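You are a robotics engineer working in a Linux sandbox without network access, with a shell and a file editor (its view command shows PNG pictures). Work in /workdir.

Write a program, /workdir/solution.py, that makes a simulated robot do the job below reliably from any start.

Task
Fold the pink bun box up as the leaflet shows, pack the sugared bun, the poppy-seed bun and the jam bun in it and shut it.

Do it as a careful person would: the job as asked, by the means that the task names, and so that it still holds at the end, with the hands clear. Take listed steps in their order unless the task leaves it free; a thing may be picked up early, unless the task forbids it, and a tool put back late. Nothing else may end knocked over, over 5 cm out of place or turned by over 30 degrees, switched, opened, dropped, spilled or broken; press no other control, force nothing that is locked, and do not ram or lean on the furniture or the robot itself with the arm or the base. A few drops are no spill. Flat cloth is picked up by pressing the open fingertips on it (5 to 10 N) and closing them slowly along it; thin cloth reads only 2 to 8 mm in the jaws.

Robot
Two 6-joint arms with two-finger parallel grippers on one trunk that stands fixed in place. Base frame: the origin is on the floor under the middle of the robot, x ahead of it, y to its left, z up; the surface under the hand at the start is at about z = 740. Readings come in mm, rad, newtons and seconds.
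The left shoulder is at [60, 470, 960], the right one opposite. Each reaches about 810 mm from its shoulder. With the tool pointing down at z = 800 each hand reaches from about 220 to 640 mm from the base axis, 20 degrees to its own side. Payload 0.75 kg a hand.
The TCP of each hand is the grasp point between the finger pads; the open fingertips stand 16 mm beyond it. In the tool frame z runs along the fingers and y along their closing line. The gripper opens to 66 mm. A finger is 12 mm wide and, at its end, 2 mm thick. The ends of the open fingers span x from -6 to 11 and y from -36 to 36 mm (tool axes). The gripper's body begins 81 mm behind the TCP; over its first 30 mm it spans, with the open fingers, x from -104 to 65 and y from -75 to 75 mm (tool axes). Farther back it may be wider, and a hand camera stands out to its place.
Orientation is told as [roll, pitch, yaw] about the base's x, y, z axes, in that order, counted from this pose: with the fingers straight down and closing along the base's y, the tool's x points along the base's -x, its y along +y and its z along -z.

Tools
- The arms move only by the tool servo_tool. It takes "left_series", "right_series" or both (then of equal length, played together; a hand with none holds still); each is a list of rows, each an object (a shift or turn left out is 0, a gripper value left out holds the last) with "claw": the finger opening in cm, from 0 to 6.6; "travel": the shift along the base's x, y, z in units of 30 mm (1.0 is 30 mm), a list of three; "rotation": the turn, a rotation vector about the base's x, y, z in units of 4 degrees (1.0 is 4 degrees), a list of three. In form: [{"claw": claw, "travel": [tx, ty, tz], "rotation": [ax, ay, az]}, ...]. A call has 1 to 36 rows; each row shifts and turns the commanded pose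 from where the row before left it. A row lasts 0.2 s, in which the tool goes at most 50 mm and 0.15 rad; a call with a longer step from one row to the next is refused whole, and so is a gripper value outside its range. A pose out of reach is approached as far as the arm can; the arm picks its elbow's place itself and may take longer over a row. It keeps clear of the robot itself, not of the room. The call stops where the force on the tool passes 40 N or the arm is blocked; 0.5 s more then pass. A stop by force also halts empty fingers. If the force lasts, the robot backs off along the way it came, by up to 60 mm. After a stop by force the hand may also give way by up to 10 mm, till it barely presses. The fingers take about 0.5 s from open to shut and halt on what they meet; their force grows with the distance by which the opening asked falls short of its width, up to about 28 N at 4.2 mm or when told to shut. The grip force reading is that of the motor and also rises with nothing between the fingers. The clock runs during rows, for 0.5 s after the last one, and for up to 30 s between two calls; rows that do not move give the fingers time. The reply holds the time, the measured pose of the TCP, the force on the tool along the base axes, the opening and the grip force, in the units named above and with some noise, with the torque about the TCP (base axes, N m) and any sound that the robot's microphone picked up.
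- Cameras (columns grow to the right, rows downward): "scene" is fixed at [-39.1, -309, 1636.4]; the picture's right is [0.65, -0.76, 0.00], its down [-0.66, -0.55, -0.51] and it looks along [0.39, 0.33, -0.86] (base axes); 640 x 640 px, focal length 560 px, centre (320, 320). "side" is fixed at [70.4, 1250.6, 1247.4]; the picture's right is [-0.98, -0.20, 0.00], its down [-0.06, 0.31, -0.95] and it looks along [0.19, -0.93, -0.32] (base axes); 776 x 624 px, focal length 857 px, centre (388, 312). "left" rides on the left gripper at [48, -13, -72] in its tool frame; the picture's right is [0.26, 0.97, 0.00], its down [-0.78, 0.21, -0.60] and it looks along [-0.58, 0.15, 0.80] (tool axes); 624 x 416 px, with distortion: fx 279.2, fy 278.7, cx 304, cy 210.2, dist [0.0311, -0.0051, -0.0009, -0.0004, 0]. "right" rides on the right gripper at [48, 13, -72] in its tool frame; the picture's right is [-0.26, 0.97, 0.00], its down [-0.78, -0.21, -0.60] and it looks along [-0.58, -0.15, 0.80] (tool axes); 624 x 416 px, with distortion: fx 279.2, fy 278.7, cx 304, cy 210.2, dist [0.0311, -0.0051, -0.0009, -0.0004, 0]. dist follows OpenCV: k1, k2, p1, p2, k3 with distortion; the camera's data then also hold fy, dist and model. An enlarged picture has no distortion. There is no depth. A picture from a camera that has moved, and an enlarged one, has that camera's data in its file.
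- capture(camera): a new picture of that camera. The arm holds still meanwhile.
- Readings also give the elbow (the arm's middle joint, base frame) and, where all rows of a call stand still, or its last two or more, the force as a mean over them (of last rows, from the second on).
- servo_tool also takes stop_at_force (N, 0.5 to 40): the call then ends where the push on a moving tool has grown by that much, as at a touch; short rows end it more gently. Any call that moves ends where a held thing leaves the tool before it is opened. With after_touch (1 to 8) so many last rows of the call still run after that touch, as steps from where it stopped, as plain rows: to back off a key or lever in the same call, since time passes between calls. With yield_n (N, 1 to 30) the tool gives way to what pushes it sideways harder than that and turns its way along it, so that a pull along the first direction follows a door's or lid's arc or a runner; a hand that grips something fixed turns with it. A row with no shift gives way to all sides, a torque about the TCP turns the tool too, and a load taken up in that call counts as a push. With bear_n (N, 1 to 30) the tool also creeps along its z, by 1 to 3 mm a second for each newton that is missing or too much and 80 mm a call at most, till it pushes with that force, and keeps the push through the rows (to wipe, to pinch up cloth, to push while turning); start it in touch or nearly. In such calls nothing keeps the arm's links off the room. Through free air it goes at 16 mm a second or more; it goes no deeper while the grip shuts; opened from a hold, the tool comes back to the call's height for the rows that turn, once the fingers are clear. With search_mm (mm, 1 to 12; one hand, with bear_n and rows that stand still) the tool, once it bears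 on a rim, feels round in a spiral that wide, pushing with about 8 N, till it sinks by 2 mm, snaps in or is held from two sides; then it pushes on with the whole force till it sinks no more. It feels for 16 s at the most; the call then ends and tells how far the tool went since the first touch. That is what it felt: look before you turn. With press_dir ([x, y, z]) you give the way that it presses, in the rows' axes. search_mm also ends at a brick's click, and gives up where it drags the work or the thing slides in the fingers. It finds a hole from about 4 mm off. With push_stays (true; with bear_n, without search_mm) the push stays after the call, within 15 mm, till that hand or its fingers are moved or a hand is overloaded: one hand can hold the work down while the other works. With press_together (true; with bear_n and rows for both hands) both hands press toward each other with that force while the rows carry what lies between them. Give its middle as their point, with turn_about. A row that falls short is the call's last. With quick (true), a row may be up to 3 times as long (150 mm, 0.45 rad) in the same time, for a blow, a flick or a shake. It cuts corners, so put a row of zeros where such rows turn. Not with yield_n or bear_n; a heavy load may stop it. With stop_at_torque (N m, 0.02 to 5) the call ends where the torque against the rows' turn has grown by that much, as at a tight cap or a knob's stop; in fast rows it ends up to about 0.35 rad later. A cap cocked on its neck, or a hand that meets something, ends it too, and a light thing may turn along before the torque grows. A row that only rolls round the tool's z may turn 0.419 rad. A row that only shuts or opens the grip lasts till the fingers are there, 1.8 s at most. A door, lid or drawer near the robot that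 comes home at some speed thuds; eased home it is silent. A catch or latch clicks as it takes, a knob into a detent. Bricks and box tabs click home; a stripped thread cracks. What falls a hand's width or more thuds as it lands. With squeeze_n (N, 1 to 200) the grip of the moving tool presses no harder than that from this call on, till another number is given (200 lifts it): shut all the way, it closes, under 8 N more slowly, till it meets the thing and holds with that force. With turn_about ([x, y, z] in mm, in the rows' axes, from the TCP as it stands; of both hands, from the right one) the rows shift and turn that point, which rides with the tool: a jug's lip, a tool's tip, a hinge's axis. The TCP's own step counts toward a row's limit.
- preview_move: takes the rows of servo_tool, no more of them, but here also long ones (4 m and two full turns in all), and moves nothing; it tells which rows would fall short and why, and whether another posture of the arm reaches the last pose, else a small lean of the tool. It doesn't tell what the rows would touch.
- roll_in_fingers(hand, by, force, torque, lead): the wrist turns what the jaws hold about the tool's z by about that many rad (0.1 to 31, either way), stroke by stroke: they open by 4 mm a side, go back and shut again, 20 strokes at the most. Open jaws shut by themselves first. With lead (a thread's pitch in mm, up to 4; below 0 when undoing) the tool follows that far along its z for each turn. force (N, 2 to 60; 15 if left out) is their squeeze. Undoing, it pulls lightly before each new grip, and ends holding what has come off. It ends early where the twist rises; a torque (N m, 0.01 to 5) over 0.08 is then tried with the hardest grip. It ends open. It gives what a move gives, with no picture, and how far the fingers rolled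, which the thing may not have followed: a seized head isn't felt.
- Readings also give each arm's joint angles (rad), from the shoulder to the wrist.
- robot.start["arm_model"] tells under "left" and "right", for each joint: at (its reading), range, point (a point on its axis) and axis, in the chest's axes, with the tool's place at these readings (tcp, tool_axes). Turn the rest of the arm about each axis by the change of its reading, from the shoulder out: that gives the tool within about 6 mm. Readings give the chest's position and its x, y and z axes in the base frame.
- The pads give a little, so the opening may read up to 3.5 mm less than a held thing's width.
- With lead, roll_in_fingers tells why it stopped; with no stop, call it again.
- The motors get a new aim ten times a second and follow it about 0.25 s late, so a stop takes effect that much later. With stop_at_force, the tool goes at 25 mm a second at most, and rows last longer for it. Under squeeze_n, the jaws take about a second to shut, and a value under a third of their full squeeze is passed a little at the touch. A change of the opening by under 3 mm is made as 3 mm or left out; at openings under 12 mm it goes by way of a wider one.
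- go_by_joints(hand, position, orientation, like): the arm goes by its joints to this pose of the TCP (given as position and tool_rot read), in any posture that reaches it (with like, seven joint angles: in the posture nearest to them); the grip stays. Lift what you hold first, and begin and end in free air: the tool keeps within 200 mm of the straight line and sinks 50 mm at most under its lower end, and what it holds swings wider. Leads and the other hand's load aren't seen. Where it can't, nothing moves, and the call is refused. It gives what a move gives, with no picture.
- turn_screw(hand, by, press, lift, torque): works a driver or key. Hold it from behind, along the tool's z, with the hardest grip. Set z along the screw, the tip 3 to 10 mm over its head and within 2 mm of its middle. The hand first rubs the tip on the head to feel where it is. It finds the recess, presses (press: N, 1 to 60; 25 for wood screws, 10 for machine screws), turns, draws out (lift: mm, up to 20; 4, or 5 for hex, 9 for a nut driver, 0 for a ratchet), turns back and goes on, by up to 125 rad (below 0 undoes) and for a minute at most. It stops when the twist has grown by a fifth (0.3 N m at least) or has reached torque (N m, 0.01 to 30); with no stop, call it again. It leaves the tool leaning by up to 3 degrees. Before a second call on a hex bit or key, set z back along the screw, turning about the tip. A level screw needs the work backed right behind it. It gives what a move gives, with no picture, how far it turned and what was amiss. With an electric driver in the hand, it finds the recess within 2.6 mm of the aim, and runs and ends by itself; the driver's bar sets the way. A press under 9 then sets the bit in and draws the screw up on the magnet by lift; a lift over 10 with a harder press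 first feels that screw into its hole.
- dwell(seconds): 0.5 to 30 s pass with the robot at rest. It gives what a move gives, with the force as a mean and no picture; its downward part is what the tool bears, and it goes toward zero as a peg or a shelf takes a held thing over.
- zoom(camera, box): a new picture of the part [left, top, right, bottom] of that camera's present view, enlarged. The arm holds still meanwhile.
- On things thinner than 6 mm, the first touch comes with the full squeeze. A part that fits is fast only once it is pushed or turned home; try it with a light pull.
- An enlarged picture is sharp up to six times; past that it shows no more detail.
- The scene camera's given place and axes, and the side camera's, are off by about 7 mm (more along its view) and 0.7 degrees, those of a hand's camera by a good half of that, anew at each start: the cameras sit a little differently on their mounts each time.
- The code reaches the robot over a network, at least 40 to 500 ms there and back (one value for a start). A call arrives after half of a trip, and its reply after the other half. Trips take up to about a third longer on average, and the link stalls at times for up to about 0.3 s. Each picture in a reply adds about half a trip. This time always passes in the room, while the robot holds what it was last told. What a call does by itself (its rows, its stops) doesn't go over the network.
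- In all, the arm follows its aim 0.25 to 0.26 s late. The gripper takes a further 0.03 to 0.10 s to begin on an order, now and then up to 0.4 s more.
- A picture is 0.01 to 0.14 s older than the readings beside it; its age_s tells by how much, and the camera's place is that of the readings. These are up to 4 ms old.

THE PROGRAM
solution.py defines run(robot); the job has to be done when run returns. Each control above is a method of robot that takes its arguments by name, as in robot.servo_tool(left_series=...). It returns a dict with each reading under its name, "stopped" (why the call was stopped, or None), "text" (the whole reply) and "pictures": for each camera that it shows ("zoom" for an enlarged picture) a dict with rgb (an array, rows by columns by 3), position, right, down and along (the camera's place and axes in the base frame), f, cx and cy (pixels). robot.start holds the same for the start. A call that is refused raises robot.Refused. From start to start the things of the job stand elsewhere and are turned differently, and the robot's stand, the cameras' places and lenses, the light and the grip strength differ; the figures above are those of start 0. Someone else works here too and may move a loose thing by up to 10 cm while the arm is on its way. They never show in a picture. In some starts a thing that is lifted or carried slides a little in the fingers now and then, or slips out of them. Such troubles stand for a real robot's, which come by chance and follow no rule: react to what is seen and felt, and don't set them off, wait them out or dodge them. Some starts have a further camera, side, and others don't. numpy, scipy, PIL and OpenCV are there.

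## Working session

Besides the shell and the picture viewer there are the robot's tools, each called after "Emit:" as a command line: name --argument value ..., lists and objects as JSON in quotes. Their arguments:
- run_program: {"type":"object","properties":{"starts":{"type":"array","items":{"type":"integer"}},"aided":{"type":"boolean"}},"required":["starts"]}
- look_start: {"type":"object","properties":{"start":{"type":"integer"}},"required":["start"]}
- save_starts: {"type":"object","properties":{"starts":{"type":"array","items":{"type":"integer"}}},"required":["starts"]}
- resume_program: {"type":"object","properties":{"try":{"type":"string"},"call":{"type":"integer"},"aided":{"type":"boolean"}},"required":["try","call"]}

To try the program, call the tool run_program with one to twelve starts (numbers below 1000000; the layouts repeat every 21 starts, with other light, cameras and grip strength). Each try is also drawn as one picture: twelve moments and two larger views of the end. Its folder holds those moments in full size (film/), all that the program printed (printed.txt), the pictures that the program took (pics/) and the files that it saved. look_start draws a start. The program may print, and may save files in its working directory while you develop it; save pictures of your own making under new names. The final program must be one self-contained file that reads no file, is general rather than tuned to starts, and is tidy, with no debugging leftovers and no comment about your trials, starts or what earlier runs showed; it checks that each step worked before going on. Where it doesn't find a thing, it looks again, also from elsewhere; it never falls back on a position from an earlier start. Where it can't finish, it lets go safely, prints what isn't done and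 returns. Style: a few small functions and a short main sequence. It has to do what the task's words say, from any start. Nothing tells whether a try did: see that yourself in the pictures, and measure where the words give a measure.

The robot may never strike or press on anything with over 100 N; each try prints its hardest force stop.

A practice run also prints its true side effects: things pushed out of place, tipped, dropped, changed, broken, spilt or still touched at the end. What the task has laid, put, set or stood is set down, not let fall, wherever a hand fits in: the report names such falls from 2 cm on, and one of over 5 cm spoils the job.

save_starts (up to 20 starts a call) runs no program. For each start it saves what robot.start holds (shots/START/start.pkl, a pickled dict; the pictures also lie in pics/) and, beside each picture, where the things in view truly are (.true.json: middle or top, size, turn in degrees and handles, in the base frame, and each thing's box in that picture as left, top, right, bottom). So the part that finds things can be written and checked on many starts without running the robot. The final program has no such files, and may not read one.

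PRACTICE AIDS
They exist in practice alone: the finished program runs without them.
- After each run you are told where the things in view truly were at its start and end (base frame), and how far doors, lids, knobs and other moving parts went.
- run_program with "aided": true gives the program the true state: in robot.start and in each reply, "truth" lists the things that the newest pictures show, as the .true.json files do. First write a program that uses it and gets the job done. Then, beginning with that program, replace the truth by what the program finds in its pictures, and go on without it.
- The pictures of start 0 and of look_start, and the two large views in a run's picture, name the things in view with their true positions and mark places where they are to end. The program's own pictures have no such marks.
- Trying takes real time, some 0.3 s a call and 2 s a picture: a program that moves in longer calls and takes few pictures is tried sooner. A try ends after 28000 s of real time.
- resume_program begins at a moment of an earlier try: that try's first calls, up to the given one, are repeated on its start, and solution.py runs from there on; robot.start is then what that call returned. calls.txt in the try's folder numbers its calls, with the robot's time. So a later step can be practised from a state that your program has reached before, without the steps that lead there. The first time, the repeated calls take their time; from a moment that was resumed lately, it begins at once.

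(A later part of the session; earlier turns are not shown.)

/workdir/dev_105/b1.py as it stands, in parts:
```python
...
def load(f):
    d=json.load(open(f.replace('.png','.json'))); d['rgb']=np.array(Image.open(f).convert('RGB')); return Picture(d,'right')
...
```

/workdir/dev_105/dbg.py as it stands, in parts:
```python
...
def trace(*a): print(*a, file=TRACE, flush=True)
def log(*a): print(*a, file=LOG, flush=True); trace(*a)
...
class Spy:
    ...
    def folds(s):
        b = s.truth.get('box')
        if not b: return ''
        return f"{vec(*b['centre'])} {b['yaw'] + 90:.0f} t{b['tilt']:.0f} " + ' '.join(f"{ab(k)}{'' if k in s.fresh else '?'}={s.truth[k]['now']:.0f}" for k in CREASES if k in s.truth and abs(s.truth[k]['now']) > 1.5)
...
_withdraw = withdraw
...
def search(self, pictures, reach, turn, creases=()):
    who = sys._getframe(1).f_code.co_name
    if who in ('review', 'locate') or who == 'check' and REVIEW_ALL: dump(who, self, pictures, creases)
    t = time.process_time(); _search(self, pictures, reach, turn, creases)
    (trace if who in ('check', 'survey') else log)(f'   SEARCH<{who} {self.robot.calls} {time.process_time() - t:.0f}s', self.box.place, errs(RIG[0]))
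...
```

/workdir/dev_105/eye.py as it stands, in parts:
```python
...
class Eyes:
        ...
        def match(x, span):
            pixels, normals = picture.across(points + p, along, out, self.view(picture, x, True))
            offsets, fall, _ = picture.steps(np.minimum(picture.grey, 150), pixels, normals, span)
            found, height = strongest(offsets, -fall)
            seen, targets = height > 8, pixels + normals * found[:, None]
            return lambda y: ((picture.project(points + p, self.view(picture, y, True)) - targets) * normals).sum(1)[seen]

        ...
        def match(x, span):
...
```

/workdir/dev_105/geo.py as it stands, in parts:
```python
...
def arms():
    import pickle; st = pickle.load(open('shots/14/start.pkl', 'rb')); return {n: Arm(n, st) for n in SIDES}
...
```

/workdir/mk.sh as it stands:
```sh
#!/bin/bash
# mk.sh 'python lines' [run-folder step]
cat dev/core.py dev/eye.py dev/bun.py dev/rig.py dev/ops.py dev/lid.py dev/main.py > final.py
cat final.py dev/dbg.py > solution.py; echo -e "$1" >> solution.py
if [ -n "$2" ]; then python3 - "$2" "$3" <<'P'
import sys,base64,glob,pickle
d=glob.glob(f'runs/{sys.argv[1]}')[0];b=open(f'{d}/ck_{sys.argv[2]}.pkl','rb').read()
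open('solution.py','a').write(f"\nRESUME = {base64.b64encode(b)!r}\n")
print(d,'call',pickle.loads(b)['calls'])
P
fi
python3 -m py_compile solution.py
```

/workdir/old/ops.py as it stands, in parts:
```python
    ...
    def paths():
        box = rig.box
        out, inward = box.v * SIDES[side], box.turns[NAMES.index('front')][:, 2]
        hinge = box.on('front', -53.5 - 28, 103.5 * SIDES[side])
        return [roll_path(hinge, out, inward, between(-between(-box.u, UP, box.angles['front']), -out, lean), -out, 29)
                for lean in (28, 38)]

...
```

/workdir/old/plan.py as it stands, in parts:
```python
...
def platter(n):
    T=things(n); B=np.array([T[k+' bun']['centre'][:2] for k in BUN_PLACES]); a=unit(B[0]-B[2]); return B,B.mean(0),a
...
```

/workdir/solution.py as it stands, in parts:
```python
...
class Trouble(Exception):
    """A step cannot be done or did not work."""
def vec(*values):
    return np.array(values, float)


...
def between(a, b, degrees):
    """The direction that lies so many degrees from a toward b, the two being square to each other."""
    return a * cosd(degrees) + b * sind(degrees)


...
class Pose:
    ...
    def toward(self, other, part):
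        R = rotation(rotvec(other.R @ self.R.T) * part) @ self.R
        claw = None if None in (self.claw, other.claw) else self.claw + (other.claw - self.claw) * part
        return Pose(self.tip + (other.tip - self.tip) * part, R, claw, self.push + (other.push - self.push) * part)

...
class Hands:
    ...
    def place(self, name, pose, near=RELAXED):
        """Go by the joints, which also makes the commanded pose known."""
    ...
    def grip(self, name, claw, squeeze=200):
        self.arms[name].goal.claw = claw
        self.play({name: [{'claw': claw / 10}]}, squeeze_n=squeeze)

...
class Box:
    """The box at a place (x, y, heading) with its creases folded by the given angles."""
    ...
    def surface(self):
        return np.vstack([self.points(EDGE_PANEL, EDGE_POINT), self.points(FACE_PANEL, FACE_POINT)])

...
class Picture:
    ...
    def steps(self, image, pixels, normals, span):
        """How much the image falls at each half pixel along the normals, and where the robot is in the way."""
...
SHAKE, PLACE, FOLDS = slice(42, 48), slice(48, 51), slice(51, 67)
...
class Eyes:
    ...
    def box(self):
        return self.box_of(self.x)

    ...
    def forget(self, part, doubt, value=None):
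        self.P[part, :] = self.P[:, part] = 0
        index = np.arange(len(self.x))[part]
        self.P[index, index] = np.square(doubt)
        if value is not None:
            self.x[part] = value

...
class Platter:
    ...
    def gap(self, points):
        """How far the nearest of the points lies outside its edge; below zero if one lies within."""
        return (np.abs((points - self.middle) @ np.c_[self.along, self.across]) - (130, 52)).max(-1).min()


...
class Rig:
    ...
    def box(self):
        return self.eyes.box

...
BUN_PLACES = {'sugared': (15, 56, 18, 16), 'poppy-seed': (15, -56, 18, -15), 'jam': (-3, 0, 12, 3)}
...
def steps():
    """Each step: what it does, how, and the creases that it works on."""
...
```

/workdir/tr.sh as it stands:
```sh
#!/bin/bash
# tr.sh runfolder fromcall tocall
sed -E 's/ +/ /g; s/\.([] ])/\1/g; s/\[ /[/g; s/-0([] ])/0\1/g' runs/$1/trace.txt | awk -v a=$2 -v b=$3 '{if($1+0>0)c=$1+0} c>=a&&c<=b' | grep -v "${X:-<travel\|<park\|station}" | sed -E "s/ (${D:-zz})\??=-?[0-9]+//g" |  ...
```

```bash
cd /workdir; head -c 600 shots/0/pics/000_scene.true.json; echo; python3 - <<'EOF'
import glob,re,json,numpy as np
def init(l):
    T={}
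    for f in glob.glob(f'shots/{l}/pics/*.true.json'):
        d=json.load(open(f)); d=d if isinstance(d,list) else d.get('things',d.get('truth'))
        for t in d:
            if 'centre' in t: T[t['name']]=np.array(t['centre'])
    return T
I=[init(l) for l in range(21)]
n=nb=0
for f in sorted(glob.glob('runs/*/log.txt')):
    if int(f[5:8])<92: continue
    s=int(re.search(r'start(\d+)',f)[1]); T=I[s%21]; seen=set()
    for l in open(f):
        if l.startswith('OK 0 '):
            p=np.array(re.search(r'\[([^\]]*)\]',l)[1].split(),float); n+=1
            if np.linalg.norm(p-T['pink bun box'])>4: print(f,'box',p,T['pink bun box'])
        m=re.match(r'\s+bun (\S+) \[([^\]]*)\]',l)
        if m and m[1] not in seen and m[1]+' bun' in T:
            seen.add(m[1]); p=np.array(m[2].split(),float); nb+=1
            if np.linalg.norm(p-T[m[1]+' bun'])>12: print(f,m[1],p,T[m[1]+' bun'])
print(n,nb)
EOF
```

```text
{"time_s": 0.0, "things": [{"name": "pink bun box", "centre": [282.0, 162.0, 741.0], "size": [211.0, 107.0, 2.0], "yaw": -104.0, "tilt": 0, "foot_top_z": [740.0, 742.0], "box": [186, 267, 293, 374]}, {"name": "sugared bun", "centre": [297.0, -202.0, 762.0], "size": [51.0, 50.0, 24.0], "yaw": 97.0, "tilt": 0, "foot_top_z": [750.0, 774.0], "box": [385, 410, 417, 442]}, {"name": "pink bun box inside", "top": [286.0, 162.0, 742.0], "size": [172.0, 81.0], "yaw": -104.0}, {"name": "poppy-seed bun", "centre": [381.0, -192.0, 762.0], "size": [51.0, 50.0, 24.0], "yaw": 167.0, "tilt": 0, "foot_top_z": [
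runs/093_start129/log.txt sugared [ 381. -118.  762.] [379. -98. 762.]
runs/093_start129/log.txt poppy-seed [ 463. -137.  762.] [ 460. -124.  762.]
runs/093_start140/log.txt poppy-seed [ 525. -218.  762.] [ 554. -263.  762.]
runs/103_start206/log.txt poppy-seed [ 423. -157.  762.] [ 442. -180.  762.]
64 150
```

```bash
cd /workdir; grep -h " bun \|TROUBLE\|^OK 1[0-4]\|TEXT\|STOP" runs/093_start140/log.txt runs/103_start206/log.txt | sed -E 's/ +/ /g' | cut -c1-130; D='front|back|lbe|lfe|lo|lt|li|rbe|rfe|ro|rt|ri' X=zzz W=150 ./tr.sh 103_start206 $(grep "^OK 11" runs/103_start206/log.txt | sed -E 's/.*c=([0-9]+).*/\1/') 2000 | head -24
```

```text
 TEXT 713.2 heard: click, click
 TEXT 1017.6 heard: click, click
OK 10 c=610 t=1039 [342. 46. 741.] -3 t0 front?=91 back?=89 lbe=90 lfe=90 lo=90 lt=87 li=93 rbe?=90 rfe?=90 ro?=90 rt?=87 ri?=93 |
 bun sugared [ 524. -184. 762.] coarse [-4. 2. 0.] fine [4. 2. 0.] inbox [ 188. -224. 22.]
 bun sugared [358. 105. 754.] coarse [ 6. -2. -0.] fine [ 4. 2. -0.] inbox [ 9. 58. 14.]
OK 11 c=641 t=1094 [342. 46. 741.] -3 t0 front?=91 back?=89 lbe=90 lfe=90 lo=90 lt=86 li=93 rbe?=90 rfe?=90 ro?=90 rt?=87 ri?=93 |
 bun poppy-seed [ 525. -218. 762.] coarse [ 30. -42. 0.] fine None inbox [ 191. -257. 22.]
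 TROUBLE 652 pack_bun the poppy-seed bun was moved | [342. 46. 741.] -3 t0 front?=91 back?=89 lbe?=90 lfe?=90 lo?=90 lt?=86 li?=93
 bun poppy-seed [ 525. -218. 762.] coarse [2. 2. 0.] fine [3. 2. 0.] inbox [ 178. -269. 22.]
 bun poppy-seed [356. -10. 754.] coarse [ 6. 5. -0.] fine [ 2. 4. -0.] inbox [ 9. -61. 14.]
OK 12 c=712 t=1200 [343. 48. 741.] 0 t0 front?=91 back?=89 lbe=90 lfe=90 lo=90 lt=86 li=94 rbe?=90 rfe?=90 ro?=90 rt?=87 ri?=93 | 
 bun jam [ 584. -342. 762.] coarse [1. 2. 0.] fine [4. 2. 0.] inbox [ 238. -392. 22.]
 bun jam [340. 51. 754.] coarse [ 4. -1. -0.] fine [ 4. 4. -0.] inbox [-7. 1. 14.]
OK 13 c=744 t=1258 [343. 48. 741.] 0 t0 front?=91 back?=89 lbe=90 lfe=90 lo=90 lt=86 li=94 rbe?=90 rfe?=90 ro?=90 rt?=87 ri?=93 | 
OK 14 c=830 t=1417 [345. 45. 741.] -4 t0 front?=89 back?=91 lid?=91 tuck?=88 lw=97 lbe=90 lfe=90 lo=90 lt=85 li=94 rw?=103 rbe?=90
 TEXT 982.0 heard: click, click
 TEXT 1378.1 heard: click, click
OK 10 c=693 t=1412 [335. 62. 741.] -1 t0 front?=91 back?=89 lbe?=90 lfe?=90 lo?=90 lt?=86 li?=93 rbe?=90 rfe?=90 ro?=90 rt?=90 ri?
 bun sugared [419. -98. 762.] coarse [-4. -2. 0.] fine [1. 0. 0.] inbox [ 83. -293. 22.]
 bun sugared [350. 122. 754.] coarse [ 3. 1. -0.] fine [ 2. 2. -0.] inbox [12. 55. 14.]
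OK 11 c=784 t=1581 [337. 65. 741.] 0 t0 front?=91 back?=90 lbe?=90 lfe?=90 lo?=90 lt?=86 li?=94 rbe?=90 rfe?=90 ro?=90 rt?=90 ri?=
 bun poppy-seed [ 423. -157. 762.] coarse [ 18. -22. 0.] fine [2. 2. 0.] inbox [ 84. -224. 22.]
 bun poppy-seed [352. 9. 754.] coarse [ 2. 3. -0.] fine [ 2. 1. -0.] inbox [ 13. -59. 14.]
OK 12 c=812 t=1640 [337. 68. 741.] 1 t0 front?=91 back?=90 lbe?=90 lfe?=90 lo?=90 lt?=86 li?=94 rbe?=90 rfe?=90 ro?=90 rt?=90 ri?=
 bun jam [ 465. -262. 762.] coarse [-2. 4. 0.] fine [2. 2. 0.] inbox [ 124. -331. 22.]
 bun jam [337. 65. 754.] coarse [-1. 3. -0.] fine [ 0. 2. -0.] inbox [-2. -3. 14.]
OK 13 c=843 t=1704 [337. 68. 741.] 1 t0 front?=91 back?=90 lbe?=90 lfe?=90 lo?=90 lt?=86 li?=94 rbe?=90 rfe?=90 ro?=90 rt?=90 ri?=
OK 14 c=933 t=1894 [338. 70. 741.] -3 t0 front?=89 back?=91 lid?=91 tuck?=89 lw?=96 lbe?=90 lfe?=90 lo?=90 lt?=85 li?=94 rw?=102 r
 788 rise<travel<pack_bun r tip[-47 -287 262] off[2 0 2] F[2 0 0] w65.6 | [337 65 741] 0 t0
 790 settle<travel<pack_bun r tip[90 -246 74] off[2 1 0] F[0 0 0] w65.6 | [337 65 741] 0 t0
 791 settle<travel<pack_bun r tip[90 -246 74] off[2 1 0] F[1 2 0] w65.6 | [337 65 741] 0 t0
 792 settle<travel<pack_bun r tip[88 -247 74] off[0 1 0] F[2 1 -1] w65.6 | [337 65 741] 0 t0
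 bun poppy-seed [423 -157 762] coarse [18 -22 0] fine [2 2 0] inbox [84 -224 22]
 794 settle<pack_bun r tip[86 -223 17] off[-1 -1 0] F[0 -1 1] w65.6 | [337 67 741] 1 t0
 795 settle<pack_bun r tip[87 -222 17] off[0 0 0] F[-1 -1 0] w65.6 | [337 67 741] 1 t0
 796 grip<pack_bun r tip[88 -222 17] off[1 0 0] F[-1 -1 0] w45.2 | [337 68 741] 1 t0
 798 deliver<pack_bun r tip[25 -251 50] off[1 0 0] F[1 0 -1] w43.2 | [337 68 741] 1 t0
 799 deliver<pack_bun r tip[1 -57 86] off[2 -1 -2] F[3 5 0] w43.2 | [337 68 741] 1 t0
 800 look<locate<deliver<pack_bun right True 42 / 48 s0 err[2 0 -1] lt+4
 801 settle<deliver<pack_bun r tip[12 -53 27] off[0 1 0] F[3 4 -2] w43.2 | [337 68 741] 1 t0
 802 set_down<deliver<pack_bun r tip[17 -56 18] off[0 2 4] F[-4 -9 2] w43.2 | [337 68 741] 1 t0
 803 grip<set_down<deliver<pack_bun r tip[17 -54 21] off[0 4 7] F[0 -1 1] w53.2 | [337 68 741] 1 t0
 804 set_down<deliver<pack_bun r tip[-5 -41 92] off[0 -1 -1] F[-3 -6 -1] w53.2 | [337 68 741] 1 t0
 805 pack_bun r tip[-4 -39 95] off[1 1 2] F[2 7 0] w66.0 | [337 68 741] 1 t0
 bun poppy-seed [352 9 754] coarse [2 3 0] fine [2 1 0] inbox [13 -59 14]
 807 pack_bun r tip[-18 -189 109] off[0 1 -1] F[2 4 -1] w66.0 | [337 68 741] 1 t0
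 808 let_go<park r tip[-47 -166 191] off[-1 2 -2] F[1 3 1] w66.0 | [337 68 741] 1 t0
 809 rise<station<park r tip[-44 -168 253] off[1 0 0] F[0 1 0] w66.0 | [337 68 741] 1 t0
 811 rise<station<park r tip[-73 -467 280] off[-1 0 0] F[-1 0 -1] w66.0 | [337 68 741] 1 t0
OK 12 c=812 t=1640 [337 68 741] 1 t0 | err[2 0 -1] 
 816 rise<travel<pack_bun r tip[-50 -286 262] off[1 1 2] F[2 2 0] w66.0 | [337 68 741] 1 t0
 818 settle<travel<pack_bun r tip[112 -326 76] off[-1 1 1] F[-3 -1 -1] w66.0 | [337 68 741] 1 t0
```

```bash
cd /workdir; python3 - <<'EOF'
import glob,re,numpy as np
n=0
for f in sorted(glob.glob('runs/*/trace.txt')):
    if int(f[5:8])<84: continue
    last=None;n+=1
    for l in open(f):
        m=re.match(r' (\d+) (\S+) .*\| \[([^\]]*)\] (-?\d+)',l)
        if not m: continue
        p=np.array(m[3].split(),float)
        if last is not None and np.linalg.norm(p-last[0])>14 and not re.search('drag<|carry<|pull_clear<',m[2].replace('approach<drag','').replace('travel<pull_clear','')+'<') or last is not None and np.linalg.norm(p-last[0])>14 and re.search('travel|rise|station',m[2]):
            print(f[5:-10],last[1],'->',m[1],m[2],last[0],p)
        last=p,m[2]
print(n)
EOF
```

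```text
088_start19 station<park<withdraw -> 599 let_go<park<withdraw [351.  50. 741.] [357.  58. 753.]
088_start8 station<park<withdraw -> 524 let_go<park<withdraw [336.  66. 741.] [342.  76. 756.]
088_start8 let_go<park<withdraw -> 525 grip<let_go<park<withdraw [342.  76. 756.] [342.  75. 741.]
091_start11 travel<approach<drag -> 419 settle<travel<approach [370. 235. 741.] [378. 270. 741.]
091_start11 travel<approach<drag -> 447 settle<travel<approach [379. 273. 741.] [384. 294. 741.]
092_start108 press_home<lock_wall<close_side -> 474 press_home<lock_wall<close_side [396. 193. 741.] [380. 200. 741.]
092_start108 press_home<lock_wall<close_side -> 475 press_home<lock_wall<close_side [380. 200. 741.] [365. 196. 741.]
092_start108 press_home<lock_wall<close_side -> 476 press_home<lock_wall<close_side [365. 196. 741.] [341. 167. 741.]
092_start108 lock_wall<close_side -> 491 lock_wall<close_side [348. 188. 743.] [327. 215. 757.]
092_start116 drag<arrange<lift_edges -> 58 let_go<park<withdraw [328. 246. 741.] [348. 223. 741.]
092_start124 settle<travel<lock_wall -> 504 lock_wall<close_side [373. 195. 741.] [389. 186. 741.]
092_start124 press_home<lock_wall<close_side -> 509 grip<let_go<park<withdraw [389. 187. 741.] [370. 168. 741.]
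092_start124 station<park<withdraw -> 513 let_go<park<withdraw [363. 180. 741.] [370. 179. 779.]
093_start135 grip<let_go<park<withdraw -> 423 let_go<park<withdraw [374. 199. 750.] [343. 199. 768.]
093_start141 lock_wall<close_side -> 716 lock_wall<close_side [323.  68. 741.] [330.  52. 741.]
093_start142 let_go<park<withdraw -> 346 grip<let_go<park<withdraw [365. 190. 741.] [346. 191. 752.]
093_start142 grip<let_go<park<withdraw -> 347 let_go<park<withdraw [346. 191. 752.] [327. 188. 768.]
096_start156 settle<carry<arrange -> 1033 grip<let_go<park<withdraw [385.  41. 768.] [386.  37. 741.]
096_start156 grip<let_go<park<withdraw -> 1034 let_go<park<withdraw [386.  37. 741.] [363.  74. 786.]
096_start156 let_go<park<withdraw -> 1035 rise<station<park [363.  74. 786.] [363.  58. 786.]
096_start156 rise<station<park -> 1037 rise<station<park [363.  58. 786.] [428. 271. 741.]
098_start172 press_home<lock_wall<close_side -> 629 press_home<lock_wall<close_side [376. 181. 741.] [363. 187. 745.]
100_start172 press_home<lock_wall<close_side -> 622 press_home<lock_wall<close_side [377. 183. 742.] [363. 189. 745.]
100_start172 press_home<lock_wall<close_side -> 641 press_home<lock_wall<close_side [374. 181. 741.] [360. 187. 742.]
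102_start185 rise<travel<approach -> 859 settle<travel<approach [343.  71. 744.] [335.  85. 759.]
102_start186 rise<travel<approach -> 805 settle<travel<approach [355.  47. 744.] [341.  67. 767.]
102_start186 settle<travel<approach -> 809 lead_tuck_in<shut_lid [341.  67. 767.] [318.  61. 761.]
102_start186 lead_tuck_in<shut_lid -> 812 lead_tuck_in<shut_lid [316.  54. 754.] [318.  44. 744.]
102_start186 lead_tuck_in<shut_lid -> 823 lead_tuck_in<shut_lid [345.  32. 741.] [325.  51. 750.]
102_start186 grip<lead_tuck_in<shut_lid -> 827 lead_tuck_in<shut_lid [325.  44. 741.] [324. -45. 741.]
102_start186 rise<station<park -> 847 rise<station<park [323. -45. 741.] [ 412. -236.  741.]
103_start199 press_home<lock_wall<close_side -> 501 press_home<lock_wall<close_side [382. 180. 741.] [369. 186. 757.]
103_start199 lock_wall<close_side -> 503 lock_wall<close_side [368. 186. 758.] [363. 184. 741.]
103_start199 press_home<lock_wall<close_side -> 621 press_home<lock_wall<close_side [362. 189. 746.] [349. 195. 749.]
99
```

```bash
cd /workdir; cat > dev/fault.py <<'EOF'


# ---------------------------------------------------------------- dev only: faults
FAULT = dict(box=True, slip=True, rng=None, n=0)
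_attempt = attempt
def attempt(rig, step, creases):
    F = FAULT; names = [s for s in steps()]
    if F['rng'] is None:
        F['rng'] = rng = np.random.default_rng(int(abs(sum(rig.robot.start['left_position']) * 1000 + sum(rig.robot.start['right_position']) * 10)))
        F['at'] = set(rng.choice([1, 2, 3, 4, 5, 6, 7, 8, 9, 10, 11, 12, 13, 14], 2, replace=False)) if F['box'] else set()
        F['drop'] = {rng.choice(list(BUN_PLACES)): rng.random()} if F['slip'] else {}
        log('PLAN', F['at'], F['drop'])
    i = F['n']; F['n'] += 1; rng = F['rng']
    if i in F['at']:
        old = rig.box
        for _ in range(200):
            d = between(vec(1, 0, 0), vec(0, 1, 0), rng.uniform(0, 360)) * rng.uniform(45, 95); d[2] = rng.uniform(-10, 10)
            new = Box(old.place + d, old.angles); S = new.surface()
            if rig.platter.gap(S) > 15 and S[:, 0].min() > 190 and 310 < new.place[0] < 420 and 20 < new.place[1] < 290: break
        else: d = None
        if d is not None:
            try:
                (drag if i <= 2 else carry)(rig, old.place + d)
            except (Trouble, rig.robot.Refused) as e:
                log('  FAULT could not move', e); _withdraw(rig)
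            log('  FAULT moved', i, rig.robot.calls, old.place, '->', rig.box.place, rig.robot.folds()[:22])
            rig.eyes.forget(PLACE, vec(2, 2, 1), old.place)
    return _attempt(rig, step, creases)
_deliver = deliver
def deliver(rig, kind, grasp):
    part = FAULT['drop'].pop(kind, None)
    if part is None: return _deliver(rig, kind, grasp)
    move, count = rig.move, [0]
    def faulty(paths, **kw):
        path = paths.get('right')
        if isinstance(path, list) and sys._getframe(1).f_code.co_name == 'deliver':
            count[0] += 1
            if count[0] == (1 if part < 0.6 else 2):
                x = (part / 0.6 if part < 0.6 else (part - 0.6) / 0.4) * len(path); k = int(x)
                before = path[k - 1] if k else rig.arms['right'].goal
                move({'right': path[:k] + [before.toward(path[k], x - k)]}, **kw)
                rig.hands.grip('right', 66); rig.hands.grip('right', 0, 3.5)
                log('  FAULT slip', kind, rig.robot.calls, (rig.arms['right'].goal.tip - rig.box.origin) @ rig.box.R)
                raise Trouble('the held thing left the tool')
        return move(paths, **kw)
    rig.move = faulty
    try: _deliver(rig, kind, grasp)
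    finally: rig.move = move
EOF
./mk.sh 'MAX_TROUBLES = 12'; cat dev/fault.py >> solution.py; python3 -m py_compile solution.py
```

```text
(no output)
```

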